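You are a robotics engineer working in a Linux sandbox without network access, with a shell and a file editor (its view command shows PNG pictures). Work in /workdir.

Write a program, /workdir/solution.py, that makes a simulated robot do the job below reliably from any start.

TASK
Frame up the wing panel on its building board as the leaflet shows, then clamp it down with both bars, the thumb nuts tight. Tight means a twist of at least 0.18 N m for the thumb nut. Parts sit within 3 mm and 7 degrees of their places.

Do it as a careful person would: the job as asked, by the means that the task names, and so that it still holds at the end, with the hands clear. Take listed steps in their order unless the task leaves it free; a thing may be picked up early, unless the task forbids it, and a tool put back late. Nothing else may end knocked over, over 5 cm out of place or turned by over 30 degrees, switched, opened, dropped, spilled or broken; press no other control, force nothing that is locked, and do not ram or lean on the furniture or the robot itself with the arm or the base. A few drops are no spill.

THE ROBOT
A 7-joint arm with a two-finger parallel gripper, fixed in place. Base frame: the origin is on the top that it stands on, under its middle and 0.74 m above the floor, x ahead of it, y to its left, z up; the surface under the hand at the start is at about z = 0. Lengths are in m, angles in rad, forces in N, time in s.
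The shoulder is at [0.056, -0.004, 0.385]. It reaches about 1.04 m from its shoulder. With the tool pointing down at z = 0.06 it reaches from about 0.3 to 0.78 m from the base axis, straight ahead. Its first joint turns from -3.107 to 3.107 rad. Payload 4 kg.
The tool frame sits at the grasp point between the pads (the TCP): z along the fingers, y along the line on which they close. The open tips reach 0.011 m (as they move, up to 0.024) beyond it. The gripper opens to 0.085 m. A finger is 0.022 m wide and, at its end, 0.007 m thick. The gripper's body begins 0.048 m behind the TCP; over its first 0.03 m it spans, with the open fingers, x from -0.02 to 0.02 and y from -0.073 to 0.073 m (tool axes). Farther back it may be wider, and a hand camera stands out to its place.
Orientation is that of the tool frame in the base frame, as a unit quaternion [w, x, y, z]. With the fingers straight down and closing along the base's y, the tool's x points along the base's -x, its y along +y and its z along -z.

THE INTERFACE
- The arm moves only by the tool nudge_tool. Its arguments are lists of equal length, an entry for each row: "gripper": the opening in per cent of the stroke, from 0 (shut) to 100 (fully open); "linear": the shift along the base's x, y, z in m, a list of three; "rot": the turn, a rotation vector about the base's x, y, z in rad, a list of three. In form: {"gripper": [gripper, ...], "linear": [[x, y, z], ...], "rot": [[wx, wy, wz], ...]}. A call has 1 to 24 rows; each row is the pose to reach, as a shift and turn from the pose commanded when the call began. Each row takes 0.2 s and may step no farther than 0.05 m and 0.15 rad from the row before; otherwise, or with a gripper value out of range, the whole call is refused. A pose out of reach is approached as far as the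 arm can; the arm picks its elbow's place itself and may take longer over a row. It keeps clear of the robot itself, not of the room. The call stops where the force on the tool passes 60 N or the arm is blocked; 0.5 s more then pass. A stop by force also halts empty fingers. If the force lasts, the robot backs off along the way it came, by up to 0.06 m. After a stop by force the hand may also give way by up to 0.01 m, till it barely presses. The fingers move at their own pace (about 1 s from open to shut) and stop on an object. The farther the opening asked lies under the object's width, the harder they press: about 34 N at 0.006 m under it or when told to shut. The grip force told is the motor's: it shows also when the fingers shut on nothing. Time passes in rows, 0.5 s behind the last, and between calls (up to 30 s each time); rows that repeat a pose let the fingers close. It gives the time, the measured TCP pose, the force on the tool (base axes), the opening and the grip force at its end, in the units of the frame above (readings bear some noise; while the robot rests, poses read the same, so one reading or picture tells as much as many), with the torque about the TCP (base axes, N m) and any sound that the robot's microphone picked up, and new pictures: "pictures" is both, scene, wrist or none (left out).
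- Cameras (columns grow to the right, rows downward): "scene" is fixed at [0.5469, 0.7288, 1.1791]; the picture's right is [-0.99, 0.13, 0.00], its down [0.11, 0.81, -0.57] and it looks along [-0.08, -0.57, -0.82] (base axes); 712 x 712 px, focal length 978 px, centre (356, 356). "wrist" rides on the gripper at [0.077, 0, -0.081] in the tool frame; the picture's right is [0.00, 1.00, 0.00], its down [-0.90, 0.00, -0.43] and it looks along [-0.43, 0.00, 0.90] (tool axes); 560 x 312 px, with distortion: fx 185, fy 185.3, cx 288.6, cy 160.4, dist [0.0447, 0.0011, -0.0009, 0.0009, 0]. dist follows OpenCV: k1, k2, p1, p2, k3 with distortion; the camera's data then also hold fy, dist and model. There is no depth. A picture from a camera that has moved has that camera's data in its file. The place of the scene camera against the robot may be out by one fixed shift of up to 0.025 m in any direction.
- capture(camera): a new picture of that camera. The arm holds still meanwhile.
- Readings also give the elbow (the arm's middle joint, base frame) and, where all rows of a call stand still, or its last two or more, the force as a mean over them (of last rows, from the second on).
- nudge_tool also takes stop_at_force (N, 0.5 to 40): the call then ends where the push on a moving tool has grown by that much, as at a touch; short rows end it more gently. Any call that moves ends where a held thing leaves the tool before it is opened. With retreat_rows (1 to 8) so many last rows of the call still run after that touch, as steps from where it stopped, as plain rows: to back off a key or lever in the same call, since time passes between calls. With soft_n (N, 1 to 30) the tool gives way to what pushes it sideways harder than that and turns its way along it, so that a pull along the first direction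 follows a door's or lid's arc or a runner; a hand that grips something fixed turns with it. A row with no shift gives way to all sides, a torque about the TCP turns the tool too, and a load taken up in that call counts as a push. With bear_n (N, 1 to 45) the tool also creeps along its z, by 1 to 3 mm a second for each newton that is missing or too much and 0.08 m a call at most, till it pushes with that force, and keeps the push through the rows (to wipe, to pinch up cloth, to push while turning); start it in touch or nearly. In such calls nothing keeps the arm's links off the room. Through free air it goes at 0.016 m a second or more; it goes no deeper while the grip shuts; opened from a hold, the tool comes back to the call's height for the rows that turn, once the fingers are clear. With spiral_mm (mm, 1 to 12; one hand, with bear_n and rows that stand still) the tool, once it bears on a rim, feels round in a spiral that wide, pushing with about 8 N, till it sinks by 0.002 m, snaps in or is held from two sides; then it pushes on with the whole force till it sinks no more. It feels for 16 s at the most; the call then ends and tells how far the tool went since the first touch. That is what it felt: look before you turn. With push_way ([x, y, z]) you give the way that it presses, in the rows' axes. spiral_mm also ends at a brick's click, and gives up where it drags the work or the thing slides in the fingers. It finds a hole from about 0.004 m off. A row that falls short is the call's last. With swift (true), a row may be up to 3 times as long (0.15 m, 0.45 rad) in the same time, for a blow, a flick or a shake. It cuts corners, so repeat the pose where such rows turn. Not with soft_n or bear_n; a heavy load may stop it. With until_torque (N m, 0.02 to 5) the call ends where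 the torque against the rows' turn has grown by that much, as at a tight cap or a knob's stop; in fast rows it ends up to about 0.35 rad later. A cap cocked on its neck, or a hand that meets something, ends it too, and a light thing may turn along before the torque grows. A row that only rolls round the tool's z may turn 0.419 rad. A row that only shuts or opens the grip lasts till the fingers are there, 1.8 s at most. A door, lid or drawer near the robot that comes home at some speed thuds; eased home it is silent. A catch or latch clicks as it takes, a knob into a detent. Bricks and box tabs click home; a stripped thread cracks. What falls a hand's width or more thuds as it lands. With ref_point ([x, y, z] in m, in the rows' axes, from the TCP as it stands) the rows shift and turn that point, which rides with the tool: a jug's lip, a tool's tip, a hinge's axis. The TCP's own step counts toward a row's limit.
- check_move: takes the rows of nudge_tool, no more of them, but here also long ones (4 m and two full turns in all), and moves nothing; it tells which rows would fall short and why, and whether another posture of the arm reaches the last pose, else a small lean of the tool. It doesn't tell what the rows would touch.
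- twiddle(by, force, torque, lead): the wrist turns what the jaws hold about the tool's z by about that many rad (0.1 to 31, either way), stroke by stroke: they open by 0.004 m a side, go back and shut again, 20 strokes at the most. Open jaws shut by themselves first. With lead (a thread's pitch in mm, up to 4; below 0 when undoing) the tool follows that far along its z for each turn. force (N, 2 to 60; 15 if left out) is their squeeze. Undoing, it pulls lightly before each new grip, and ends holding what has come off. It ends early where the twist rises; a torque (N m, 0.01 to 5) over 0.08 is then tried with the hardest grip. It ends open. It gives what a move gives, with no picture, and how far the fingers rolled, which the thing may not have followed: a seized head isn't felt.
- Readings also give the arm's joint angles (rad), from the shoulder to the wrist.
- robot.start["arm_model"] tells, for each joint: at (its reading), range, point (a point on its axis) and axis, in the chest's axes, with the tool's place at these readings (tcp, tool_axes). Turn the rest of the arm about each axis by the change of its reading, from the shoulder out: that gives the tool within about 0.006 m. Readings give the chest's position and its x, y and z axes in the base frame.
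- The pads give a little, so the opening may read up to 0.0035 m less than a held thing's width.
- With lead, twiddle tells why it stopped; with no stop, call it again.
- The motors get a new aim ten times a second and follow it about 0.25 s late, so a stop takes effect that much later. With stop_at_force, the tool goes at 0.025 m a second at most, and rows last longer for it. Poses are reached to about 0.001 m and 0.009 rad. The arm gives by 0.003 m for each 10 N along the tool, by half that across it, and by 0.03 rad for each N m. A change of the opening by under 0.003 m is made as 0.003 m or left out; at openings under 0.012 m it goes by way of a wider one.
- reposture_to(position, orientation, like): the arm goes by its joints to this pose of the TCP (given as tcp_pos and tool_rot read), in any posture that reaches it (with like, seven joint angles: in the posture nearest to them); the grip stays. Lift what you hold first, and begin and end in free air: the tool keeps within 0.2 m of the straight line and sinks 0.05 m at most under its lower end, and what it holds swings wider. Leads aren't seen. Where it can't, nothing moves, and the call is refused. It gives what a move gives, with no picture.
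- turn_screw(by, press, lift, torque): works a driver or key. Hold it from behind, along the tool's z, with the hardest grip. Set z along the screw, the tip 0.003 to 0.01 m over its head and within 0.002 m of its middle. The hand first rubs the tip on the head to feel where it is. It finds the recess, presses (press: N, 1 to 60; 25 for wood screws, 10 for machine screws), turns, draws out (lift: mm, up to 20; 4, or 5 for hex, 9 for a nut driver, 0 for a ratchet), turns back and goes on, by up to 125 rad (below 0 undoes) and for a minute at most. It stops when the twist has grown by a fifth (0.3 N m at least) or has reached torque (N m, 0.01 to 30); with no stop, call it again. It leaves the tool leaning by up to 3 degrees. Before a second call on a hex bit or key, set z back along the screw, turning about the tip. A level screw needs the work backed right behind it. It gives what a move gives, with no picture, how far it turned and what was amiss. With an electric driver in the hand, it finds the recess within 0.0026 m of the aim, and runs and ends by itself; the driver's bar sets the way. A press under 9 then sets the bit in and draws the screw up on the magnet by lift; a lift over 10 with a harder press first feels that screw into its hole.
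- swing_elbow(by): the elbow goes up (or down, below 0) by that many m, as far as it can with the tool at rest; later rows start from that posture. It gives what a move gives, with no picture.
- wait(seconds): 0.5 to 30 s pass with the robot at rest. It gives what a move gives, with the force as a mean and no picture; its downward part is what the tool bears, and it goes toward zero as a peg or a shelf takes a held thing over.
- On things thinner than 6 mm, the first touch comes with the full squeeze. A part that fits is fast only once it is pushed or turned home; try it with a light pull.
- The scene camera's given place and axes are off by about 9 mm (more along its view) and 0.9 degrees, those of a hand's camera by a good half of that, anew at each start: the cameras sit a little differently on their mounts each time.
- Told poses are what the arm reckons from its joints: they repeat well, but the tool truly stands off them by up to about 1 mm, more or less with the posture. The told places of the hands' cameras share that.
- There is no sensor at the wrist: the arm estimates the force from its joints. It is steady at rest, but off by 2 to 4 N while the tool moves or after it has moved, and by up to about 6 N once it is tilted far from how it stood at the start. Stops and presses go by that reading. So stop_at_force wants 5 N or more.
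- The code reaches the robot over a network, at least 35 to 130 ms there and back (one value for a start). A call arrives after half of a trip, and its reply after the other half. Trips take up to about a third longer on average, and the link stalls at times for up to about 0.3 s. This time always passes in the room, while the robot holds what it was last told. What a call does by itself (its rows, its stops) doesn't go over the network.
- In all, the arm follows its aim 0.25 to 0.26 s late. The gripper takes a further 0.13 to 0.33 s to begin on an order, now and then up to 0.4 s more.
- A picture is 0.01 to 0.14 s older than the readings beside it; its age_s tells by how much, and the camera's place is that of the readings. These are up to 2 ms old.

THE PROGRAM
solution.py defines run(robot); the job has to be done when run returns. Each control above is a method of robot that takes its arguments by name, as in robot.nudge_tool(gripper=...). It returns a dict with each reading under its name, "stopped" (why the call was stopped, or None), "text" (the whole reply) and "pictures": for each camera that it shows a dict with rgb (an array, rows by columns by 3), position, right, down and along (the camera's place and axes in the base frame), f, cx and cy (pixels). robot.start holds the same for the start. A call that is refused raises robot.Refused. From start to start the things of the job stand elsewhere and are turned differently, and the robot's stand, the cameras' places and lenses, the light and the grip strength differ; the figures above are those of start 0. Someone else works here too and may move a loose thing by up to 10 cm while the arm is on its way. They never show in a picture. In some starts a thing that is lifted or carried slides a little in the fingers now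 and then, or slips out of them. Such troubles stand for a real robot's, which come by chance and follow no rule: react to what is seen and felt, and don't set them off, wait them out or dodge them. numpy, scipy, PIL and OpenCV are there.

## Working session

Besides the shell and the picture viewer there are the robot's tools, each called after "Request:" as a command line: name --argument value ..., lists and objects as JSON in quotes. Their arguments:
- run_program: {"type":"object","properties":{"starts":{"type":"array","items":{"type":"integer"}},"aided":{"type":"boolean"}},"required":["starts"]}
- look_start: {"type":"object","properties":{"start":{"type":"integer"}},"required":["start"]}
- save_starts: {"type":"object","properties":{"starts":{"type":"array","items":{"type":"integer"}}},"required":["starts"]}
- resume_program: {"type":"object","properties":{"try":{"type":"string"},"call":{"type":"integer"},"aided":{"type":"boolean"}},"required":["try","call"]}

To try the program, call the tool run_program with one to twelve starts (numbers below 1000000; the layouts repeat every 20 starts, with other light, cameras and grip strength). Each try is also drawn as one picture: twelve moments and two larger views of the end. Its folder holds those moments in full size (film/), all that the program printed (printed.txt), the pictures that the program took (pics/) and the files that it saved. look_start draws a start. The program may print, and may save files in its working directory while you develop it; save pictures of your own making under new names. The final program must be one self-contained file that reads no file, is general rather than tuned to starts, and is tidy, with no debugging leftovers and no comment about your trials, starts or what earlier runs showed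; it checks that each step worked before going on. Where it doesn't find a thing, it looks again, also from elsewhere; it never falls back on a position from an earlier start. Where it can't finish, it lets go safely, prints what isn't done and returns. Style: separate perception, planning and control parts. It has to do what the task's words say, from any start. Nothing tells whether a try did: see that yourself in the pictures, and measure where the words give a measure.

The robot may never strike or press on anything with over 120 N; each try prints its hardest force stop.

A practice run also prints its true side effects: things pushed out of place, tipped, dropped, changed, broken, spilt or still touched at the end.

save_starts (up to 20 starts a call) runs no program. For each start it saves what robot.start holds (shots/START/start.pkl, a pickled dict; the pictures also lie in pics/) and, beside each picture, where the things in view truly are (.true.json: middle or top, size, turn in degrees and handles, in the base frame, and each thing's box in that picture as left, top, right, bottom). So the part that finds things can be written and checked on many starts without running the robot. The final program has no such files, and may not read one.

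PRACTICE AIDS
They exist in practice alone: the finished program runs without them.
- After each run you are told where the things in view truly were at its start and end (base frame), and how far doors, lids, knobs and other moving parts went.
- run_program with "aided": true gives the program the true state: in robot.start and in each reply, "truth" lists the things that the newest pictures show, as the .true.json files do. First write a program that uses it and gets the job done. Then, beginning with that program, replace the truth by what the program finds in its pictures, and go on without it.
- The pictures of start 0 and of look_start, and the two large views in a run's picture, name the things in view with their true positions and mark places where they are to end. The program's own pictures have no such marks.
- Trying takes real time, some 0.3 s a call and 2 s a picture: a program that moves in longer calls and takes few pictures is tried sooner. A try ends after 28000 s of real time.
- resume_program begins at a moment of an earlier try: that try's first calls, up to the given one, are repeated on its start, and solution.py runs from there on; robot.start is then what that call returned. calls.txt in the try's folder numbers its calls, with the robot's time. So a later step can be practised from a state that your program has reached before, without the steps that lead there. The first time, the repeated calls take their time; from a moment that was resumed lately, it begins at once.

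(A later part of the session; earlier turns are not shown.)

```bash
cd /workdir; cat src/f_lookout.py; cat src/b_kit.py
```

```text
class Lookout:
    """Takes the camera round, and keeps track of where the parts are."""

    # Looks at the empty board: where along it, the camera's side, and its tilt to that side.
    BOARD_LOOKS = [(-0.1, 180, 0), (0.03, 180, -22), (0.03, 180, 22), (0.1, 135, 0), (0.1, 90, 0),
                   (0, 90, 20), (-0.1, 90, 0), (-0.1, 45, 0), (-0.03, 0, 22), (-0.03, 0, -15),
                   (0.1, 0, 0)]
    # Looks at the table all round the board: where, and the camera's side.
    TABLE_LOOKS = [(0.24, 0.05, 90), (0.33, 0.05, 90), (0.36, -0.03, 0), (0.44, 0.05, 90),
                   (0.44, 0.21, 90), (0.39, 0.32, 0), (0.33, 0.33, 90), (0.32, 0.21, 90),
                   (0.19, 0.21, 90), (0.05, 0.21, 90), (-0.09, 0.21, 90), (-0.22, 0.2, 90),
                   (-0.34, 0.18, 90), (-0.34, 0.05, 90), (-0.24, 0.05, 90)]
    NEAR_SIDE_LOOKS = [(x, -0.08, 90) for x in (-0.5, -0.3, -0.1, 0.1, 0.3, 0.5)]
    TABLE_AREA, SEARCH_AREA = ((0.04, 0.14), (0.52, 0.3)), ((0, 0.07), (0.68, 0.37))
    # The room left to the leaflet until it has been seen: the line of its foot, and its end.
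    LEAFLET_ROOM = 0.28, 0.27
    HEIGHTS = np.arange(6, 27, 4) * MM
    ANY_HEIGHTS = np.arange(2, 59, 4) * MM
    CONVINCING = 0.65

    def __init__(self, arm):
        self.arm, self.plan = arm, Plan()
        self.parts, self.table_views = [], []

    def view(self, camera="wrist"):
        return View(self.arm.shoot(camera), self.arm.calibration)

    def others(self, part):
        return [other for other in self.parts if other is not part]

    def shots_of(self, looks):
        """A shot for each target, heading, tilt and distance that the arm can get to."""
        for target, heading, tilt, distance in looks:
            goal = self.arm.space.viewpoint(np.array(target), heading, np.array(tilt), distance)
            if goal is not None:
                self.arm.straighten()
                with contextlib.suppress(Setback):
                    self.arm.travel(goal)
                yield self.arm.shoot()

    def views_of(self, looks):
        return [View(shot, self.arm.calibration) for shot in self.shots_of(looks)]

    @staticmethod
    def looks_down(spots, turn=0, distance=0.21):
        return [((x, y, 0), (side + turn) * DEG, 0 * Z, distance) for x, y, side in spots]

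    def nook_looks(self):
        """Looks at the table beyond the leaflet's end."""
        foot, end = self.arm.space.leaflet
        return [(end + x, foot + 0.08, side) for x, side in ((0.09, 90), (0.1, 0), (0.2, 45))]

    def find_board(self):
        """Finds the board roughly, in either camera; gives the scene camera's shot and sighting."""
        arm, yaws = self.arm, np.arange(0, 360, 4) * DEG
        for camera in ("scene", "wrist", "scene", "wrist"):
            shot = arm.shoot(camera)
            seen = self.plan.search(shot.picture, told_camera(shot.picture), (0.35, 0), 0.45, yaws)
            if seen:
                board = told_camera(shot.picture) @ inv(seen.camera)
                return pose((*board[:2, 3], 0), heading_of(board[:3, 0]) * Z)
        raise Trouble("the building board was not found")

    def calibrate(self):
        """Finds the board and the cameras' true places; gives the shots that were taken."""
        arm = self.arm
        calibration = arm.calibration = Calibration(arm.chain, self.find_board())
        arm.space = Workspace(arm.chain, calibration.board, self.LEAFLET_ROOM)
        looks = [((0, 0, 0), 90 * DEG, 0 * Z, 0.33)] + [
            ((x, 0.01, 0), side * DEG, tilt * DEG * direction((side + 90) * DEG), 0.2)
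            for x, side, tilt in self.BOARD_LOOKS]
        shots, sightings = [], []
        for shot in self.shots_of(looks):
            shots.append(shot)
            sightings += self.sight_board(shot, 0.03 if sightings else 0.09)
            if sightings:
                calibration.fit(sightings)
                arm.space = Workspace(arm.chain, calibration.board, self.LEAFLET_ROOM)
        if len(sightings) < 6:
            raise Trouble("the building board was not seen well enough")
        for shot in self.shots_of(self.looks_down(self.TABLE_LOOKS)):
            shots.append(shot)
            sightings += self.sight_board(shot, 0.015)
        misses = calibration.fit(sightings)
        calibration.fit([pair for pair, miss in zip(sightings, misses) if miss < 3 * MM])
        calibration.white["wrist"] = self.plan.paper_colour(sightings)
        shot = arm.shoot("scene")
        camera = inv(calibration.board) @ told_camera(shot.picture)
        seen = self.plan.search(shot.picture, camera, (0, 0), 0.08, np.array([-4, 0, 4]) * DEG)
        if seen:
            calibration.scene_camera = seen.camera
            calibration.white["scene"] = self.plan.paper_colour([(shot, seen)])
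        return shots

    def sight_board(self, shot, radius):
        seen = self.plan.search(shot.picture, self.arm.calibration.camera(shot), (0, 0), radius,
                                np.array([-4, 0, 4]) * DEG, (-0.01, 0, 0.01))
        return [(shot, seen)] if seen else []

    def survey(self):
        """Finds the board, the leaflet and the parts."""
        arm = self.arm
        views = self.table_views = [View(shot, arm.calibration) for shot in self.calibrate()]
        leaflet = find_leaflet(views, self.LEAFLET_ROOM[0] - 0.03) or self.LEAFLET_ROOM
        arm.space = Workspace(arm.chain, arm.calibration.board, leaflet)
        kinds = list(dict.fromkeys(seat.kind for seat in SEATS))
        self.parts = self.on_table(find_parts(kinds, views, [], *self.TABLE_AREA, self.HEIGHTS))
        if len(self.parts) < len(SEATS):
            views += self.views_of(self.looks_down(self.nook_looks()))
            self.parts = self.on_table(find_parts(kinds, views, [], *self.TABLE_AREA, self.HEIGHTS))
        for part in self.parts:
            part.pose = rest_fit(part, best_views(part, views, 9), self.others(part), 2 * MM).part.pose
        arm.space.racks = racks_under(self.parts)

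    def sightings(self, kind, known, near, views):
        """What looks like parts of a kind, other than the known ones: near a spot, then all over."""
        def found_in(middle, half_size):
            return self.on_table(find_parts([kind], views, known, middle, half_size,
                                            self.ANY_HEIGHTS, rolls=ROLLS, sway=SWAY))

        views = list(views)
        for radius in (0.05, 0.13):
            spots = [near + radius * direction(angle * DEG) for angle in (0, 90, 180, 270)]
            views += self.views_of(self.looks_down((x, y, 90) for x, y, _ in spots))
            yield from found_in(near[:2], (0.34, 0.26))
        for turn, distance in ((0, 0.21), (45, 0.26)):
            spots = self.nook_looks() + self.TABLE_LOOKS + self.NEAR_SIDE_LOOKS
            views += self.views_of(self.looks_down(spots, turn, distance))
            yield from found_in(*self.SEARCH_AREA)

    def search(self, kind, known, near, views=()):
        """Finds a part of a kind that is not among the known ones."""
        for sighting in self.sightings(kind, known, near, views):
            fit = refit(sighting, self.inspect(sighting), known)
            if worth_of(fit) > self.CONVINCING:
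                return fit.part
        raise Trouble(f"no {kind.name} was found")

    def on_table(self, parts):
        return [part for part in parts
                if self.arm.space.is_on_table(part.middle) and part.bottom > -5 * MM]

    def inspect(self, part):
        """Views of a part from both sides, at both ends if it is long."""
        kind = part.kind
        along = unit(part.pose[:3, kind.along] * (1, 1, 0))
        along *= np.sign(along @ self.arm.tool[:3, 0]) or 1
        reach = kind.length / 2 - 0.02
        looks = [(reach, 1), (reach, -1), (-reach, -1), (-reach, 1)] if reach > 0.1 else [(0, 1), (0, -1)]
        return self.views_of((part.middle + shift * along + side * 0.09 * np.cross(Z, along),
                              heading_of(along), 0 * Z, 0.17) for shift, side in looks)

    def locate(self, part, views=()):
        """Finds out where a part is now, by looking where it should be, and then further afield."""
        views, others = [*views, *self.inspect(part)], self.others(part)
        fit = refit(part, views, others)
        if worth_of(fit) > self.CONVINCING:
            part.pose = fit.part.pose
        else:
            part.pose = self.search(part.kind, others, part.middle, views).pose

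    def clearings(self, part):
        """A few bare spots on the table where a part can be laid."""
        half_size = part.kind.length / 2 + 15 * MM, 35 * MM
        for looks in ([], self.NEAR_SIDE_LOOKS):
            self.table_views += self.views_of(self.looks_down(looks))
            spots = self.arm.space.clearings(part.kind, self.others(part))
            bare = (spot for spot in spots if is_bare(self.table_views, spot, half_size))
            found = list(itertools.islice(bare, 4))
            if found:
                return found
        raise Trouble(f"there is no room to lay the {part.kind.name} down")

# ======================================================================================
# The kit, the workplace and the hand
# ======================================================================================

# A way for a part to rest: turn takes its frame to one with z up, in which the rest is given.
Stance = namedtuple("Stance", "turn width height hold")


class Kind:
    """A kind of part. Its frame is at its middle, with the axes that it has on the board.

    colour names the paint that shows it best and gives the range of its redness. along is its long
    axis. hold tells where on that axis, and how high, the fingertips take it. symmetries are the
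    turns that leave it as it is.
    """

    def __init__(self, name, prisms, colour, along, hold, symmetries=()):
        self.name, self.prisms = name, prisms
        self.paint, *self.redness = colour
        self.along, self.across = along, 1 - along
        self.axis = np.eye(3)[along]
        self.symmetries = [pose()] + [pose(turn=turn) for turn in symmetries]
        self.corners = np.vstack([prism.corners for prism in prisms])
        self.size = np.ptp(self.corners, axis=0)
        self.length, self.width, self.height = self.size[[along, 1 - along, 2]]
        self.ends = np.outer((-0.5, 0.5), self.length * self.axis)
        self.upright = Stance(pose(), self.width, self.height,
                              (hold[0] * self.axis + hold[1] * Z) * MM)
        self.stances = [self.upright]
        self.balance = np.average([prism.centroid for prism in prisms], axis=0,
                                  weights=[prism.volume for prism in prisms])
        for quarters in (1, 2, 3):
            width, height = np.roll((self.width, self.height), quarters)
            self.stances.append(Stance(pose(turn=quarters * np.pi / 2 * self.axis), width, height,
                                       self.balance * self.axis - (height / 2 + MM) * Z))
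        samples = []
        for start, end, face, other_face in (edge for prism in prisms for edge in prism.edges):
            count = int(np.clip(norm(end - start) / (3 * MM), 2, 40))
            samples += [(start + (end - start) * share, unit(end - start), face, other_face)
                        for share in (np.arange(count) + 1) / (count + 1)]
        self.points, self.tangents, self.faces, self.other_faces = np.swapaxes(samples, 0, 1)

    def rests(self):
        """The poses in which it lies steady, with its long axis level, on a top at z = 0."""
        section = (self.corners - self.balance) * (1 - self.axis)
        ring = section[ConvexHull(section[:, [self.across, 2]]).vertices]
        for start, end in zip(ring, np.roll(ring, -1, axis=0)):
            side = unit(end - start)
            if start @ side < 0 < end @ side:
                down = start - (start @ side) * side
                rest = pose(turn=np.arctan2(np.cross(Z, down) @ self.axis, -down[2]) * self.axis)
                yield raised(rest, -apply(rest, self.corners)[:, 2].min())


@dataclass(eq=False)
class Part:
    """A part, or a seat for one. balks counts the times that the fingers failed to take it."""

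    kind: Kind
    pose: np.ndarray
    balks: int = 0

    @property
    def middle(self):
        return self.pose[:3, 3]

    @property
    def solids(self):
        return placed(self.kind.prisms, self.pose)

    @property
    def stance(self):
        return max(self.kind.stances, key=lambda stance: (self.pose @ stance.turn)[2, 2])

    @property
    def bottom(self):
        return apply(self.pose, self.kind.corners)[:, 2].min()

    def covers(self, point):
        """Whether a point lies in the part, or over or under it."""
        level = np.r_[point[:2], self.middle[2]]
        return (np.abs(apply(inv(self.pose), level)) < self.kind.size / 2 + 5 * MM).all()


def solids_of(parts):
    return [solid for part in parts for solid in part.solids]


def spar_prisms(height):
    floor = -height / 2
    return [box((-193, 164), (-1.5, 1.5), (floor, -floor)),
            box((164, 193), (-1.5, 1.5), (floor, floor + 4)),
            box((170.5, 180.5), (-1.5, 1.5), (floor + 4, floor + 11))]


def strip_prisms(*section):
    return [Prism(0, -177, 177, section)]


LIGHT_WOOD, DARK_WOOD = ("warm", 0.1, 0.54), ("warm", 0.54, 0.73)
RED, GOLD, GREEN = ("warm", 0.73, 1.2), ("warm", 0.0, 0.54), ("green", -np.inf, np.inf)
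HALF_TURNS = np.pi * np.eye(3)
RIB_PRISMS = [Prism(0, -1.5, 1.5, [
    (-51, -9.5), (51, -9.5), (51, -2), (34, 2.5), (19, 5.8), (3, 8.5), (-11, 9.5), (-21, 9.5),
    (-30, 8.6), (-38, 6.8), (-45, 4.3), (-51, 1)])]
TIP_PRISMS = [Prism(2, -5, 5, [
    (-18.5, 56), (-18.5, -56), (-2.3, -53.9), (9.5, -44.4), (16.4, -29.2), (18.6, -7.8),
    (17.6, 18.3), (11.5, 38.6), (-0.1, 50.9)])]

MAIN_SPAR = Kind("main spar", spar_prisms(16), DARK_WOOD, 0, (0, -6))
REAR_SPAR = Kind("rear spar", spar_prisms(11), LIGHT_WOOD, 0, (0, -4.5))
TRAILING_EDGE = Kind("trailing edge", strip_prisms((-11, -3.5), (11, -3.5), (11, -2), (-11, 3.5)),
                     LIGHT_WOOD, 0, (0, -6.5))
LEADING_EDGE = Kind("leading edge", strip_prisms((3, -5.25), (3, 5.25), (0, 4.5), (-2.3, 2),
                                                 (-3, -0.5), (-3, -5.25)), LIGHT_WOOD, 0, (4, -6))
STRINGER = Kind("top stringer", [box((-177, 177), (-2.5, 2.5), (-3.5, 3.5))], RED, 0, (4, -5.5),
                HALF_TURNS)
ROOT_RIB = Kind("root rib", RIB_PRISMS, DARK_WOOD, 1, (4, -1.5))
WING_RIB = Kind("wing rib", RIB_PRISMS, LIGHT_WOOD, 1, (4, -3))
TIP_BLOCK = Kind("tip block", TIP_PRISMS, LIGHT_WOOD, 1, (22, 1))
RIBS = ROOT_RIB, WING_RIB
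BAR = Kind("bar", [box((-7, 7), (-86, 86), (-4, 4))], GREEN, 1, (0, -2), HALF_TURNS)
NUT = Kind("thumb nut", [cylinder(0, 0, 26, (-3.5, 6.5), sides=16), cylinder(0, 0, 14, (-6.5, -3.5))],
           GOLD, 1, (0, -2), [np.pi * Z])

RIB_STATIONS = np.arange(-187, 156, 38)
POST_STATIONS = (-130, 98)
PIN_Y, STUD_Y, STUD_TOP = -69, 85, 57

# The leaflet's steps, in their order: what goes in, and where its middle ends.
SEATS = [Part(kind, pose(np.array(middle) * MM)) for kind, middle in [
    (MAIN_SPAR, (-4, -21, 26)),
    (REAR_SPAR, (-4, 29, 23.5)),
    (TRAILING_EDGE, (-20, 62.2, 21.5)),
    *((ROOT_RIB, (x, 0, 27.5)) for x in RIB_STATIONS[:2]),
    *((WING_RIB, (x, 0, 27.5)) for x in RIB_STATIONS[2:]),
    (LEADING_EDGE, (-20, -54, 23.25)),
    (STRINGER, (-20, 0, 32.5)),
    (TIP_BLOCK, (179.4, 2.9, 27)),
    *((BAR, (x, 8, 41)) for x in POST_STATIONS),
    *((NUT, (x, STUD_Y, 51.5)) for x in POST_STATIONS)]]
SEAT_PLAY, SEAT_TURN = 3 * MM, 7 * DEG

BOARD_X, BOARD_Y, BOARD_TOP, BOARD_RIM = (-207, 208), (-84, 99), 12, 4
# Lines printed on the plan, as (place, width).
RIB_LINES = [(x, 3) for x in RIB_STATIONS]
SPAN_LINES = [(-54, 6), (-21, 3), (0, 5), (29, 3), (62.2, 22)]
JIG_BLOCKS = [box((-205, -197.3), (-60, 75), (12, 25)),
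              *(box((x - 4, x + 4), (-62.7, 78.6), (12, 23)) for x in POST_STATIONS),
              *(box((x, x + 8), (y - 5, y + 5), (12, 25))
                for x, y in ((157.3, -54), (157.3, 62), (189.3, -21), (189.3, 29)))]
POSTS = [cylinder(x, y, diameter, zs) for x in POST_STATIONS
         for y, top in ((PIN_Y, 50), (STUD_Y, STUD_TOP))
         for diameter, zs in ((12, (12, 37)), (6.5, (37, top)))]
BOARD = placed([box(BOARD_X, BOARD_Y, (0, BOARD_TOP)), *JIG_BLOCKS, *POSTS])
# What is as brown as the parts: the board's rim and the lines for the root ribs.
BROWN_PATCHES = placed([
    *(box((x, x + way * BOARD_RIM), BOARD_Y, (0, BOARD_TOP)) for x, way in zip(BOARD_X, (1, -1))),
    *(box(BOARD_X, (y, y + way * BOARD_RIM), (0, BOARD_TOP)) for y, way in zip(BOARD_Y, (1, -1))),
    *(box((x - 1.5, x + 1.5), (-51, 51), (BOARD_TOP - 0.1, BOARD_TOP)) for x in RIB_STATIONS[:2])])
TABLE = placed([box((-2000, 2000), (-2000, 2000), (-50, 0))])

# The piece of rack that goes with a part as it is laid out: how far its plate reaches along and
# across the part, where its two rails cross the part, and how high they stand.
Cradle = namedtuple("Cradle", "along across rails top")
CRADLES = {
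    **dict.fromkeys((MAIN_SPAR, REAR_SPAR), Cradle((-133, 109), (-12, 12), (-126, 102), 16)),
    **dict.fromkeys((TRAILING_EDGE, LEADING_EDGE, STRINGER),
                    Cradle((-117, 125), (-15, 17), (-110, 118), 16)),
    **dict.fromkeys(RIBS, Cradle((-41, 44), (-13, 13), (-37, 39), 14.5)),
    TIP_BLOCK: Cradle((-58, 58), (-33, 99), (-35, 35), 12),
    BAR: Cradle((-61, 61), (-30, 30), (-50, 50), 12)}
PLATE_TOP, RAIL_WIDTH = 4, 7


def racks_under(parts):
    """The plates and the rails of the racks that carry the parts."""
    plates, rails = [], []
    for part in parts:
        kind, cradle = part.kind, CRADLES.get(part.kind)
        if cradle and part.bottom > 6 * MM:
            at = pose((*part.middle[:2], 0), heading_of(part.pose[:3, 0]) * Z)
            order = slice(None, None, 1 if kind.along == 0 else -1)
            plates.append((box(*(cradle.along, cradle.across)[order], (0, PLATE_TOP)), at))
            for rail, reach in itertools.product(cradle.rails, np.clip(cradle.across, -30, 30)):
                along = rail - RAIL_WIDTH / 2, rail + RAIL_WIDTH / 2
                across = np.sign(reach) * (kind.width / MM + 1) / 2, reach
                rails.append((box(*(along, across)[order], (0, cradle.top)), at))
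    return plates, rails


STROKE, FINGER_WIDTH = 85 * MM, 22 * MM
WRIST = np.array([0, 0, -309.5]) * MM
EYE = np.array([77, 0, -81]) * MM
HAND_BODY = [box((-42, 42), (-45, 45), (-320, -75)), box((-62, -30), (-22, 22), (-100, -55)),
             box((40, 102), (-25, 25), (-120, -68)), box((0, 82), (-47, 47), (-165, -112))]
ROBOT_STAND = [box((-100, 122), (-132, 222), (55, 102)), cylinder(0, 50, 190, (0, 55)),
               cylinder(60, 0, 110, (100, 440)), cylinder(-60, 170, 90, (100, 1200))]


def backdrop(foot, end):
    """The leaflet's stand, from the line of its foot to its end, and the wall behind it."""
    stand = Prism(0, -900, 0, [(0, 0), (100, 285), (200, 0), (200, 285)])
    return placed([stand, box((-1500, 1500), (135, 400), (0, 1500))], pose((end, foot, 0)))


def tip_reach(opening):
    """How far the fingertips reach beyond the TCP."""
    link = 57 * MM
    return np.sqrt(link ** 2 - (opening / 2 - 5 * MM) ** 2) - 32.8 * MM


@functools.lru_cache(maxsize=None)
def finger_prisms(opening):
    inner, tip = opening / 2 / MM, tip_reach(opening) / MM
    prisms = []
    for side in (1, -1):
        outlines = (
            (11, itertools.product((inner, inner + 7), (tip - 38, tip))),
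            (7, itertools.product((inner + 7, inner + 13), (tip - 44, tip - 6))),
            (17, [(inner + 2.5, tip - 35), (inner + 14, tip - 35), (20, -90), (6, -90)]),
            (12, [(inner + 12, tip - 44), (inner + 30, tip - 42), (inner + 33, tip - 50),
                  (max(66, inner + 30), -66), (30, -90)]))
        prisms += [Prism(0, -half, half, np.array(list(outline)) * (side, 1))
                   for half, outline in outlines]
    return prisms



@functools.lru_cache(maxsize=None)
def jaw_prisms(opening):
    """The space between the pads."""
    inner, tip = opening / 2 / MM, tip_reach(opening) / MM
    return [box((-11, 11), (-inner, inner), (tip - 38, tip))]
```

```bash
cd /workdir; cat src/c_perception.py
```

```text
# ======================================================================================
# Perception
# ======================================================================================

# A picture with the readings beside it: the tool's told pose, the joint angles and the opening.
Shot = namedtuple("Shot", "camera picture tool joints opening")


def told_camera(picture):
    return pose_from_axes(picture["position"], [picture[key] for key in ("right", "down", "along")])


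def project(picture, camera, points):
    """The pixels of points, and which of them are within the picture."""
    local = (points - camera[:3, 3]) @ camera[:3, :3]
    x, y = np.moveaxis(local[..., :2] / np.maximum(local[..., 2:], 1e-3), -1, 0)
    k1, k2, p1, p2, k3 = picture.get("dist", np.zeros(5))
    r2 = np.minimum(x * x + y * y, 9.0)
    radial = 1 + r2 * (k1 + r2 * (k2 + r2 * k3))
    column = picture["cx"] + picture["f"] * (x * radial + 2 * p1 * x * y + p2 * (r2 + 2 * x * x))
    row = picture["cy"] + picture.get("fy", picture["f"]) * (
        y * radial + p1 * (r2 + 2 * y * y) + 2 * p2 * x * y)
    height, width = picture["rgb"].shape[:2]
    within = (local[..., 2] > 0.02) & (column > 3) & (column < width - 4)
    return np.stack([column, row], axis=-1), within & (row > 3) & (row < height - 4)


def sample(image, pixels):
    return ndimage.map_coordinates(image, [pixels[..., 1], pixels[..., 0]], order=1, mode="nearest")


def ground_grid(middle, half_size, step):
    xs, ys = (centre + np.arange(-half, half, step) for centre, half in zip(middle, half_size))
    return np.stack(np.broadcast_arrays(xs[None, :], ys[:, None], 0.0), axis=-1)


def rectify(image, pixels):
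    return cv2.remap(image, pixels.astype(np.float32), None, cv2.INTER_LINEAR)


def peaks(profiles, offsets):
    """The place and height of each profile's top, and whether that lies clear of the ends."""
    rows = np.arange(len(profiles))
    best = profiles.argmax(axis=1)
    inner = np.clip(best, 1, len(offsets) - 2)
    before, top, after = (profiles[rows, inner + k] for k in (-1, 0, 1))
    shift = np.clip(0.5 * (before - after) / (before - 2 * top + after - 1e-12), -1, 1)
    return offsets[inner] + shift * (offsets[1] - offsets[0]), top, best == inner


def jacobian(function):
    """The derivative of a function of a small twist."""
    here = function(np.zeros(6))
    return np.stack([(function(1e-6 * axis) - here) / 1e-6 for axis in np.eye(6)], axis=-1)


def robust_step(slopes, misses, scale, noise, prior_miss, prior_spread):
    """The step that best removes the misses, with outliers discounted, and its information."""
    step = np.zeros(slopes.shape[1])
    for _ in range(8):
        weights = 1 / (1 + ((misses - slopes @ step) / scale) ** 2) ** 2 / noise ** 2
        information = slopes.T @ (slopes * weights[:, None]) + np.diag(prior_spread ** -2.0)
        step = np.linalg.solve(information,
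                               slopes.T @ (weights * misses) + prior_miss / prior_spread ** 2)
    return step, information


class Plan:
    """Finds the building board in a picture by what is printed on it."""

    Sighting = namedtuple("Sighting", "camera information matches")
    STEP = 3 * MM

    def __init__(self):
        marks = [(x, y, 1, 0, width) for x, width in RIB_LINES for y in range(-47, 48, 4)
                 if all(abs(y - line) > 4 for line, _ in SPAN_LINES)]
        marks += [(x, y, 0, 1, width) for y, width in SPAN_LINES for x in range(-183, 152, 4)
                  if abs(x - RIB_STATIONS).min() > 5 and min(abs(x - s) for s in POST_STATIONS) > 8]
        marks = np.array(marks, float)
        self.points = np.insert(marks[:, :2], 2, BOARD_TOP, axis=1) * MM
        self.across = np.insert(marks[:, 2:4], 2, 0, axis=1)
        self.half_widths = marks[:, 4] * MM / 2
        self.template, self.template_corner = self._draw()

    def _draw(self):
        """The board from above, as warmth and lightness."""
        corner = np.array([BOARD_X[0], BOARD_Y[0]]) - 9
        image = np.zeros((BOARD_Y[1] + 9 - corner[1], BOARD_X[1] + 9 - corner[0], 2), np.float32)

        def fill(xs, ys, look):
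            (left, top), (right, bottom) = np.round(np.c_[xs, ys] - corner).astype(int)
            image[top:bottom, left:right] = look

        image[:] = -0.05, 0.55
        fill(BOARD_X, BOARD_Y, (0.45, 0.55))
        inset = np.array([BOARD_RIM, -BOARD_RIM])
        fill(BOARD_X + inset, BOARD_Y + inset, (0, 1))
        for y, width in SPAN_LINES:
            fill((-197, 157), (y - width / 2, y + width / 2), (-0.13, 0.85))
        for x, width in RIB_LINES:
            fill((x - width / 2, x + width / 2), (-51, 51), (0.4 if x < -130 else -0.3, 0.45))
        for block in JIG_BLOCKS:
            low, high = block.corners.min(axis=0) / MM, block.corners.max(axis=0) / MM
            fill((low[0], high[0]), (low[1], high[1]), (-0.35, 0.6))
        shrink = MM / self.STEP
        small = cv2.resize(image, None, fx=shrink, fy=shrink, interpolation=cv2.INTER_AREA)
        return self._sharpened(small), (corner + 0.5 / shrink) * MM

    @staticmethod
    def _sharpened(image):
        band = cv2.GaussianBlur(image, (0, 0), 1.0) - cv2.GaussianBlur(image, (0, 0), 5.0)
        return band * np.float32([1, 0.25])

    def _guesses(self, picture, camera, middle, radius, yaws, lifts):
        """The best matching camera poses, for a board turned by any of the yaws."""
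        rgb = cv2.GaussianBlur(picture["rgb"].astype(np.float32), (0, 0), 0.8)
        light = rgb.mean(axis=2)
        looks = np.dstack([(rgb[..., 0] - rgb[..., 2]) / (rgb[..., 0] + rgb[..., 2] + 40),
                           light / np.percentile(light, 98)]).astype(np.float32)
        grid = ground_grid((0, 0), (radius + 0.23, radius + 0.11), self.STEP) + BOARD_TOP * MM * Z
        guesses = []
        for yaw, lift in itertools.product(yaws, lifts):
            frame = pose((*middle, lift), yaw * Z)
            pixels, _ = project(picture, inv(frame) @ camera, grid)
            scores = cv2.matchTemplate(self._sharpened(rectify(looks, pixels)), self.template,
                                       cv2.TM_CCORR)
            _, score, _, (column, row) = cv2.minMaxLoc(scores)
            board = frame @ pose((*(grid[row, column, :2] - self.template_corner), 0))
            guesses.append((score, inv(board) @ camera))
        return [guess for _, guess in sorted(guesses, key=lambda entry: -entry[0])[:4]]

    def _measure(self, picture, camera, reach):
        """Which marks are seen, where, and the picture's direction across each."""
        red = picture["rgb"][..., 0] / np.float32(255)
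        along = np.cross(self.across, Z)
        pixels, within = project(picture, camera, self.points)
        zoom = norm(project(picture, camera, self.points + MM * self.across)[0] - pixels, axis=1)
        offsets = np.linspace(-reach, reach, 41)

        def shade(place):
            line = self.points[:, None] + self.across[:, None] * (place[:, None] + offsets)[..., None]
            return sum(sample(red, project(picture, camera, line + k * MM * along[:, None])[0])
                       for k in (-1.2, 0, 1.2)) / 3

        margin = np.maximum(0.6, 0.8 / np.maximum(zoom, 0.2)) * MM
        sides = np.array([shade(side * (self.half_widths + margin))
                          - shade(side * (self.half_widths - margin)) for side in (1, -1)])
        depth = ndimage.gaussian_filter1d(sides.sum(axis=0), 0.4 * MM / np.ptp(offsets[:2]), axis=1)
        place, _, clear = peaks(depth, offsets)
        weak, strong = np.sort(sides[:, np.arange(len(depth)), depth.argmax(axis=1)], axis=0)
        seen = within & clear & (zoom > 0.4) & (weak > 0.03) & (weak > 0.55 * strong)
        found = (self.points + self.across * place[:, None])[seen]
        pixels = project(picture, camera, found)[0]
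        tangents = unit(project(picture, camera, found + MM * along[seen])[0] - pixels)
        return seen, pixels, tangents[:, ::-1] * (1, -1)

    def refine(self, picture, camera, reaches=(7, 4, 2, 1.5, 1.5)):
        """The camera's pose that puts the plan's lines on the picture's, or None."""
        for reach in reaches:
            seen, pixels, normals = self._measure(picture, camera, reach * MM)
            if seen.sum() < 60:
                return None

            def places(twist):
                shown = project(picture, camera @ twisted(twist), self.points[seen])[0]
                return ((shown - pixels) * normals).sum(axis=1)

            slopes, misses = jacobian(places), -places(np.zeros(6))
            step, information = robust_step(slopes, misses, 0.4 * reach, 0.4, np.zeros(6),
                                            np.full(6, 0.03))
            camera = camera @ twisted(step)
        good = np.abs(misses - slopes @ step) < 0.4
        if min((good & (self.across[seen, axis] > 0)).sum() for axis in (0, 1)) < 35:
            return None
        return self.Sighting(camera, information, good.sum())

    def search(self, picture, camera, middle, radius, yaws, lifts=(0,)):
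        """The best sighting of a board within a radius of the middle, or None."""
        sightings = [self.refine(picture, guess)
                     for guess in self._guesses(picture, camera, middle, radius, yaws, lifts)]
        return max(filter(None, sightings), key=lambda sighting: sighting.matches, default=None)

    @staticmethod
    def paper_colour(sightings):
        """The colour of bare paper in pairs of a shot and a sighting."""
        spots = np.array([(x, y, BOARD_TOP) for x in RIB_STATIONS[:-1] + 19
                          for y in (-40, -11, 14, 40) if x not in POST_STATIONS]) * MM
        colours = []
        for shot, seen in sightings:
            pixels, within = project(shot.picture, seen.camera, spots)
            columns, rows = pixels[within].round().astype(int).T
            colours.extend(shot.picture["rgb"][rows, columns].astype(float))
        colours = np.array([colour for colour in colours if colour.min() > 0.75 * colour.max() > 60])
        unclipped = colours[colours.max(axis=1) < 250]
        colours = unclipped if len(unclipped) >= 8 else colours
        return np.median(colours / colours[:, 1:2], axis=0) * np.median(colours[:, 1])


class Calibration:
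    """Where the board stands, how the hand's camera sits, and how far the joints read off."""

    # Spreads of the camera's mount, of the board's pose and of the joints' offsets.
    SPREAD = np.r_[[0.007] * 3, [0.01] * 3, 0.03, 0.03, 0.0005, 0.0003, 0.0003, 0.05, [0.0015] * 7]
    SIGHTING_FLOOR = np.diag(np.r_[[0.0001] * 3, [0.0003] * 3] ** 2)

    def __init__(self, chain, board):
        self.chain, self.board = chain, board
        self.mount, self.offsets = np.eye(4), np.zeros(7)
        self.scene_camera = None
        self.white = {}

    def from_told(self, joints):
        """Takes told poses at about these joint angles to the board frame."""
        tool, slopes = self.chain.forward(joints)
        error = slopes @ self.offsets
        return inv(self.board) @ pose(tool[:3, 3] + error[:3], error[3:]) @ pose(-tool[:3, 3])

    def camera(self, shot):
        if shot.camera == "scene":
            return self.scene_camera
        return self.from_told(shot.joints) @ told_camera(shot.picture) @ self.mount

    def fit(self, sightings):
        """Fits itself to pairs of a wrist shot and a sighting; gives each pair's miss."""
        level = pose((*self.board[:2, 3], 0), heading_of(self.board[:3, 0]) * Z)
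        weights = [np.linalg.cholesky(inv(inv(seen.information) + self.SIGHTING_FLOOR)).T
                   for _, seen in sightings]

        def misses(scaled):
            values = scaled * self.SPREAD
            self.mount, self.offsets = twisted(values[:6]), values[12:]
            self.board = level @ twisted(values[6:12])
            return [twist_of(inv(seen.camera) @ self.camera(shot)) for shot, seen in sightings]

        def residuals(scaled):
            return np.concatenate([w @ miss for w, miss in zip(weights, misses(scaled))] + [scaled])

        best = least_squares(residuals, np.zeros(len(self.SPREAD)), diff_step=None).x
        best = least_squares(residuals, best, loss="soft_l1", f_scale=2.0).x
        return norm(np.array(misses(best))[:, :3], axis=1)


class View:
    """A calibrated picture, with the paints that make the parts stand out from their ground."""

    def __init__(self, shot, calibration):
        self.picture, self.camera = shot.picture, calibration.camera(shot)
        self.eye = self.camera[:3, 3]
        self.tool = calibration.from_told(shot.joints) @ shot.tool
        self.rgb = cv2.GaussianBlur(shot.picture["rgb"].astype(np.float32), (0, 0), 0.5)
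        self.rgb /= calibration.white[shot.camera]
        red, green, blue = np.moveaxis(self.rgb, -1, 0)
        rival = np.maximum(red, blue)
        self.paints = {"warm": (red - blue) / (red + blue + 0.4),
                       "green": 1.5 * (green - rival) / (green + rival + 0.4)}
        hand = finger_prisms(round(shot.opening, 3)) + finger_prisms(0) * (shot.opening < 5 * MM)
        self.hand = Solids(placed(hand, self.tool))
        self.hand_mask = self.mask(placed(hand, self.tool), 2)

    def project(self, points):
        return project(self.picture, self.camera, points)

    def without(self, image, solids):
        """An image of this view, blank (NaN) where it shows the hand or the solids."""
        return np.where(self.hand_mask | self.mask(solids, 2), np.float32(np.nan), image)

    def mask(self, solids, grow):
        """The pixels that placed prisms cover, widened by some pixels."""
        covered = np.zeros(self.rgb.shape[:2], np.uint8)
        shares = np.linspace(0, 1, 9)[:, None, None]
        for prism, at in solids:
            starts, ends = (apply(at, [edge[k] for edge in prism.edges]) for k in (0, 1))
            points = starts + shares * (ends - starts)
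            ahead = (points - self.eye) @ self.camera[:3, 2] > 0.01
            pixels = np.clip(self.project(points)[0], -2000, 2000).round().astype(np.int32)
            pieces = [pixels[k:k + 2][ahead[k:k + 2]] for k in range(8)]
            if np.ptp(prism.corners, axis=0).max() < 0.15:
                pieces = [pixels[ahead]]
            for piece in pieces:
                if len(piece) > 2:
                    cv2.fillConvexPoly(covered, cv2.convexHull(piece), 1)
        return cv2.dilate(covered, np.ones((2 * grow + 1,) * 2, np.uint8)) > 0



class Surroundings:
    """What may hide a part in a picture, or stand behind it in the same paint."""

    def __init__(self, parts, paint):
        self.alike = Solids(BROWN_PATCHES + solids_of(p for p in parts if p.kind.paint == paint))
        self.hiding = Solids(BOARD + solids_of(parts))


class Outline:
    """The points of a part's silhouette that a view shows against a plain ground."""

    LEAST_CONTRAST = 0.035

    def __init__(self, view, part, surroundings):
        kind, self.view, self.paint = part.kind, view, view.paints[part.kind.paint]
        rays = kind.points - apply(inv(part.pose), view.eye)
        rim = ((kind.faces * rays).sum(axis=1) < 0) != ((kind.other_faces * rays).sum(axis=1) < 0)
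        outward = unit(np.cross(rays, kind.tangents))
        outward *= np.sign((outward * (kind.faces + kind.other_faces)).sum(axis=1))[:, None]
        rim &= view.project(apply(part.pose, kind.points))[1]
        points, outward = kind.points[rim], outward[rim]
        pixel = norm(rays[rim], axis=1, keepdims=True) / view.picture["f"]
        inner, outer = (apply(part.pose, points + k * pixel * outward) - view.eye for k in (-1, 2))
        plain = np.isinf(Solids(part.solids).entry(view.eye, outer).min(axis=0))
        plain &= np.isinf(surroundings.alike.entry(view.eye, outer, 0.7 * MM).min(axis=0))
        for solids, ray in itertools.product((surroundings.hiding, view.hand), (inner, outer)):
            plain &= solids.entry(view.eye, ray, 0.5 * MM).min(axis=0) > 0.985
        self.points, self.outward = points[plain], outward[plain]
        self.tangents = kind.tangents[rim][plain]

    def measure(self, at, reach):
        """How many pixels out each edge lies, whether it shows, and its motion with the part."""
        here, along, out = (self.view.project(apply(at, self.points + 0.2 * MM * way))[0]
                            for way in (0, self.tangents, self.outward))
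        normals = unit(along - here)[:, ::-1] * (1, -1)
        zoom = ((out - here) * normals).sum(axis=1, keepdims=True) / (0.2 * MM)
        normals *= np.sign(zoom)
        offsets = np.arange(-reach - 1, reach + 1.1, 0.5)
        profiles = sample(self.paint, here[:, None] + offsets[:, None] * normals[:, None])
        drops, offsets = profiles[:, :-4] - profiles[:, 4:], offsets[2:-2]
        places, contrast, clear = peaks(drops * (1 - 0.3 * (offsets / reach) ** 2), offsets)
        for _ in range(2):
            places += self._off_middle(here + places[:, None] * normals, normals)
        slopes = np.abs(zoom) * np.hstack([self.outward, np.cross(self.points, self.outward)])
        return places, clear & (contrast > self.LEAST_CONTRAST), slopes

    def _off_middle(self, pixels, normals):
        """How far beyond each pixel the colour is halfway from the part's to the ground's."""
        line = pixels[:, None] + np.linspace(-1.5, 1.5, 5)[:, None] * normals[:, None]
        colours = np.stack([sample(self.view.rgb[..., k], line) for k in range(3)], axis=-1)
        change = colours[:, 0] - colours[:, -1]
        middle = colours[:, 1:-1].mean(axis=1) - colours[:, [0, -1]].mean(axis=1)
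        return np.clip(3 * (middle * change).sum(axis=1) / (norm(change, axis=1) ** 2 + 0.003), -0.5, 0.5)


Fit = namedtuple("Fit", "part support matches")
# How a fallen part may lie: its rolls about its long axis, and how far it may be off level.
ROLLS, SWAY = np.array([0, 90, -90, 45, -45, 135, -135, 180]) * DEG, 12 * DEG


def worth_of(fit):
    """A fit's support, discounted if it rests on few points."""
    return fit.support * min(fit.matches / 25, 1)


def fit_part(guess, views, others, spread, reaches=(6, 4, 2.5, 2.5), axes=np.eye(3)):
    """Moves a guessed part onto its edges in the views, by about the spread.

    The spread's shifts and turns go by the given axes in the part's frame. The fit's support is the
    share of the outline that the views bear out.
    """
    surroundings = Surroundings(others, guess.kind.paint)
    spread, basis = np.r_[spread, [0.4] * len(views)], np.kron(np.eye(2), axes)
    at, swell = guess.pose, np.zeros(len(views))
    for reach in reaches:
        outlines = [Outline(view, Part(guess.kind, at), surroundings) for view in views]
        places, shown, slopes = map(np.concatenate, zip(*(o.measure(at, reach) for o in outlines)))
        which = np.repeat(np.eye(len(views)), [len(o.points) for o in outlines], axis=0)
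        slopes, misses = np.hstack([slopes @ basis, which]), places - which @ swell
        step, _ = robust_step(slopes[shown], misses[shown], 0.45 * reach, 0.8,
                              np.r_[twist_of(inv(at) @ guess.pose) @ basis, -swell], spread)
        at, swell = at @ twisted(basis @ step[:6]), swell + step[6:]
    good = shown & (np.abs(misses - slopes @ step) < 0.9)
    return Fit(Part(guess.kind, at), good.sum() / max(len(good), 1), good.sum())


def yaw_of(part):
    return heading_of(part.pose[:3, part.kind.along]) - heading_of(part.kind.axis)


def table_fit(guess, views, others):
    """The best fit of a part that lies steady on the table, about where the guess does."""
    kind, fits = guess.kind, []
    spread = [3 * MM, 3 * MM, 0.3 * MM, 0.01 * DEG, 0.01 * DEG, 2 * DEG]
    for rest, flip in itertools.product(kind.rests(), (0, np.pi)):
        lying = Part(kind, pose((*guess.middle[:2], 0), (yaw_of(guess) + flip) * Z) @ rest)
        fit = fit_part(lying, views, others, spread, axes=rest[:3, :3].T)
        fits.append((worth_of(fit) + 0.05 * (flip == 0), fit))
    return max(fits, key=lambda pair: pair[0])[1]


def rest_fit(guess, views, others, play):
    """Fits a part that lies within some play of a guess, and as squarely as the views allow."""
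    kind, at = guess.kind, guess.pose
    spread = np.r_[[play] * 3, [play / max(kind.length / 2, 0.04)] * 3]
    spread[3 + kind.along] = 3 * DEG
    fits = [fit_part(guess, views, others, spread)]
    for axis in (kind.along, kind.across):
        lean = wrapped(4 * np.arctan2(at[2, (axis + 1) % 3], at[2, (axis + 2) % 3])) / 4
        if abs(lean) > 15 * DEG or abs(at[2, axis]) > 0.9:
            break
        at = at @ pose(turn=-lean * np.eye(3)[axis])
        spread[3 + axis] = 0.01 * DEG
        fits.append(fit_part(Part(kind, at), views, others, spread))
    return max(zip(fits, (0, 0.12, 0.17)), key=lambda pair: pair[0].support + pair[1])[0]


def best_views(part, views, count):
    """The views that show the most of a part, and show it largest."""
    points = apply(part.pose, part.kind.points[::3])

    def worth(view):
        pixels, within = view.project(points)
        columns, rows = pixels[within].astype(int).T
        return (~view.hand_mask[rows, columns] / norm(points[within] - view.eye, axis=1) ** 2).sum()

    return sorted(views, key=worth, reverse=True)[:count]


def lay_flat(views, images, grid):
    """Each view's image on a level grid of points; blank (NaN) where it has no steep look at them."""
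    coarse, flats = grid[::4, ::4], []
    for view, image in zip(views, images):
        pixels, within = view.project(coarse)
        pixels[~within | (unit(view.eye - coarse)[..., 2] < 0.55)] = np.nan
        pixels = cv2.warpAffine(np.float32(pixels), np.diag([4.0, 4, 0])[:2], grid.shape[1::-1],
                                borderValue=(np.nan,) * 2)
        flats.append(np.where(np.isnan(pixels[..., 0]), np.nan, rectify(image, pixels)))
    return np.array(flats)


def consensus(flats, share):
    """The value that all but a share of the flats reach; blank where under two have one."""
    count = np.isfinite(flats).sum(axis=0)
    level = np.take_along_axis(np.sort(flats, axis=0), np.int32(count * share)[None], axis=0)[0]
    return np.where(count >= 2, level, np.nan)


Blob = namedtuple("Blob", "middle heading length width")


def find_blobs(views, paint, known, middle, half_size, heights):
    """Patches at the given heights that have the paint in most of the views that see them."""
    step = 1.5 * MM
    grid = ground_grid(middle, half_size, step)
    images = [view.without(view.paints[paint], BROWN_PATCHES + solids_of(known)) for view in views]
    blobs = []
    for height in heights:
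        level = consensus(lay_flat(views, images, grid + height * Z), 0.25)
        for least in (0.035, 0.07, 0.14):
            contours, _ = cv2.findContours(np.uint8(level > least), cv2.RETR_EXTERNAL,
                                           cv2.CHAIN_APPROX_NONE)
            for centre, sides, angle in map(cv2.minAreaRect, contours):
                blobs.append(Blob(grid[0, 0] + (*np.multiply(centre, step), height),
                                  (angle + 90 * (sides[1] > sides[0])) * DEG,
                                  (max(sides) + 1) * step, (min(sides) + 1) * step))
    return [blob for blob in blobs if blob.length > 0.015]


def redness_of(blob, views):
    """Where a blob's hue lies between yellow (0) and red (1)."""
    points = blob.middle + np.linspace(-0.4, 0.4, 25)[:, None] * blob.length * direction(blob.heading)
    colours = [np.zeros((1, 3))]
    for view in views:
        pixels, within = view.project(points)
        columns, rows = pixels[within & (unit(view.eye - points)[:, 2] > 0.8)].round().astype(int).T
        colours.append(view.rgb[rows, columns][view.paints["warm"][rows, columns] > 0.1])
    red, green, blue = np.concatenate(colours).sum(axis=0)
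    return (red - green) / (red - blue + 1e-9)


def best_guess(kind, middle, yaw, rolls, views, others, sway):
    """The best fit of a part at any of the rolls, at the yaw or (if clearly better) end for end."""
    spread = [6 * MM] * 3 + [sway, sway, 4 * DEG]
    guesses, fits = [], []
    for roll, flip in itertools.product(rolls, (0, np.pi)):
        guess = pose(middle, (yaw + flip) * Z) @ pose(turn=roll * kind.axis)
        if not any(np.allclose(guess, old @ twin) for old in guesses for twin in kind.symmetries):
            guesses.append(guess)
            fit = fit_part(Part(kind, guess), views, others, spread)
            fits.append((fit.support + 0.12 * (flip == 0) + 0.03 * (roll == 0), fit))
    return max(fits, key=lambda pair: pair[0])[1]


def refit(part, views, others):
    """Fits a part about where it was thought to be, even if it has rolled over or slid there."""
    kind, fit = part.kind, rest_fit(part, views, others, 3 * MM)
    upright = fit.part.stance is kind.upright
    if fit.support < 0.8 or not upright:
        along = fit.part.pose[:3, kind.along]
        rivals = [best_guess(kind, fit.part.middle + 7 * MM * way, yaw_of(fit.part), ROLLS, views,
                             others, SWAY) for way in (0, along, -along, Z)]
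        rival = rest_fit(max(rivals, key=worth_of).part, views, others, 2 * MM)
        fit = rival if worth_of(rival) > worth_of(fit) + 0.1 * upright else fit
    if fit.part.bottom < 2.5 * MM and abs(fit.part.pose[2, kind.along]) * kind.length < 3 * MM:
        rival = table_fit(fit.part, views, others)
        fit = rival if worth_of(rival) > worth_of(fit) - 0.12 else fit
    at = max((fit.part.pose @ twin for twin in kind.symmetries), key=lambda at: round(at[2, 2]))
    return fit._replace(part=Part(kind, at))


def identify(blobs, kind, views, known, rolls=(0,), sway=2 * DEG):
    """Fits for the parts of a kind that the blobs turn out to be, the surest first."""
    widths = [kind.width * abs(np.cos(roll)) + kind.height * abs(np.sin(roll)) for roll in rolls]
    fits, tried = [], []
    for blob in sorted(blobs, key=lambda blob: abs(blob.length - kind.length - 3 * MM)):
        sure = [fit.part for fit in fits if fit.support > 0.8]
        if (abs(blob.length - kind.length) < 9 * MM + 0.01 * kind.length
                and min(widths) - 5 * MM < blob.width < max(widths) + 13 * MM
                and sum(norm((blob.middle - other)[:2]) < 9 * MM for other in tried) < 5
                and not any(part.covers(blob.middle) for part in sure)
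                and kind.redness[0] < redness_of(blob, views) < kind.redness[1]):
            tried.append(blob.middle)
            yaw = wrapped(2 * (blob.heading - heading_of(kind.axis))) / 2
            nearest = best_views(Part(kind, pose(blob.middle, yaw * Z)), views, 7)
            fit = best_guess(kind, blob.middle, yaw, rolls, nearest, known + sure, sway)
            if fit.support > 0.55 and fit.matches > 30:
                fits.append(fit)
    distinct = []
    for fit in sorted(fits, key=lambda fit: -fit.support):
        if not any(other.part.covers(fit.part.middle) for other in distinct):
            distinct.append(fit)
    return distinct


def find_parts(kinds, views, known, middle, half_size, heights, **freedom):
    """The parts of the given kinds that the views show in an area, other than the known ones."""
    found = []
    for paint in sorted({kind.paint for kind in kinds}):
        blobs = find_blobs(views, paint, known, middle, half_size, heights)
        for kind in sorted(kinds, key=lambda kind: -kind.length):
            if kind.paint == paint:
                free = [blob for blob in blobs if not any(part.covers(blob.middle) for part in found)]
                found += [fit.part for fit in identify(free, kind, views, known + found, **freedom)]
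    return found


def find_leaflet(views, beyond):
    """Where the leaflet's foot runs along the table and where it ends, or None.

    Its footprint is where no view shows the table's own tint.
    """
    grid = ground_grid((0.15, beyond + 0.08), (0.35, 0.08), 2 * MM)
    images = [view.without(cv2.blur(view.paints["warm"], (3, 3)), []) for view in views]
    tint = consensus(lay_flat(views, images, grid), 0.0)
    foreign = np.nan_to_num(tint - np.nanpercentile(tint, 30), nan=1) > 0.03
    rows = np.flatnonzero(foreign[:, 50:150].mean(axis=1) < 0.5)
    if not len(rows) or rows[-1] > len(grid) - 10:
        return None
    band = foreign[rows[-1] + 10:rows[-1] + 50].mean(axis=0)
    x, y, _ = grid[rows[-1] + 1, np.cumsum(band - 0.5).argmax()]
    return y, x


def is_bare(views, spot, half_size):
    """Whether the views show plain table, and nothing else, around a spot."""
    grid = ground_grid(spot[:2], np.add(half_size, 5 * MM), 2 * MM)
    images = [view.without(np.log(view.rgb[..., 2] + 0.05), []) for view in views]
    steps = np.hypot(*np.gradient(lay_flat(views, images, grid), axis=(1, 2)))
    return bool((consensus(steps, 0.5)[1:-5, 1:-5] < 0.07).all())
```

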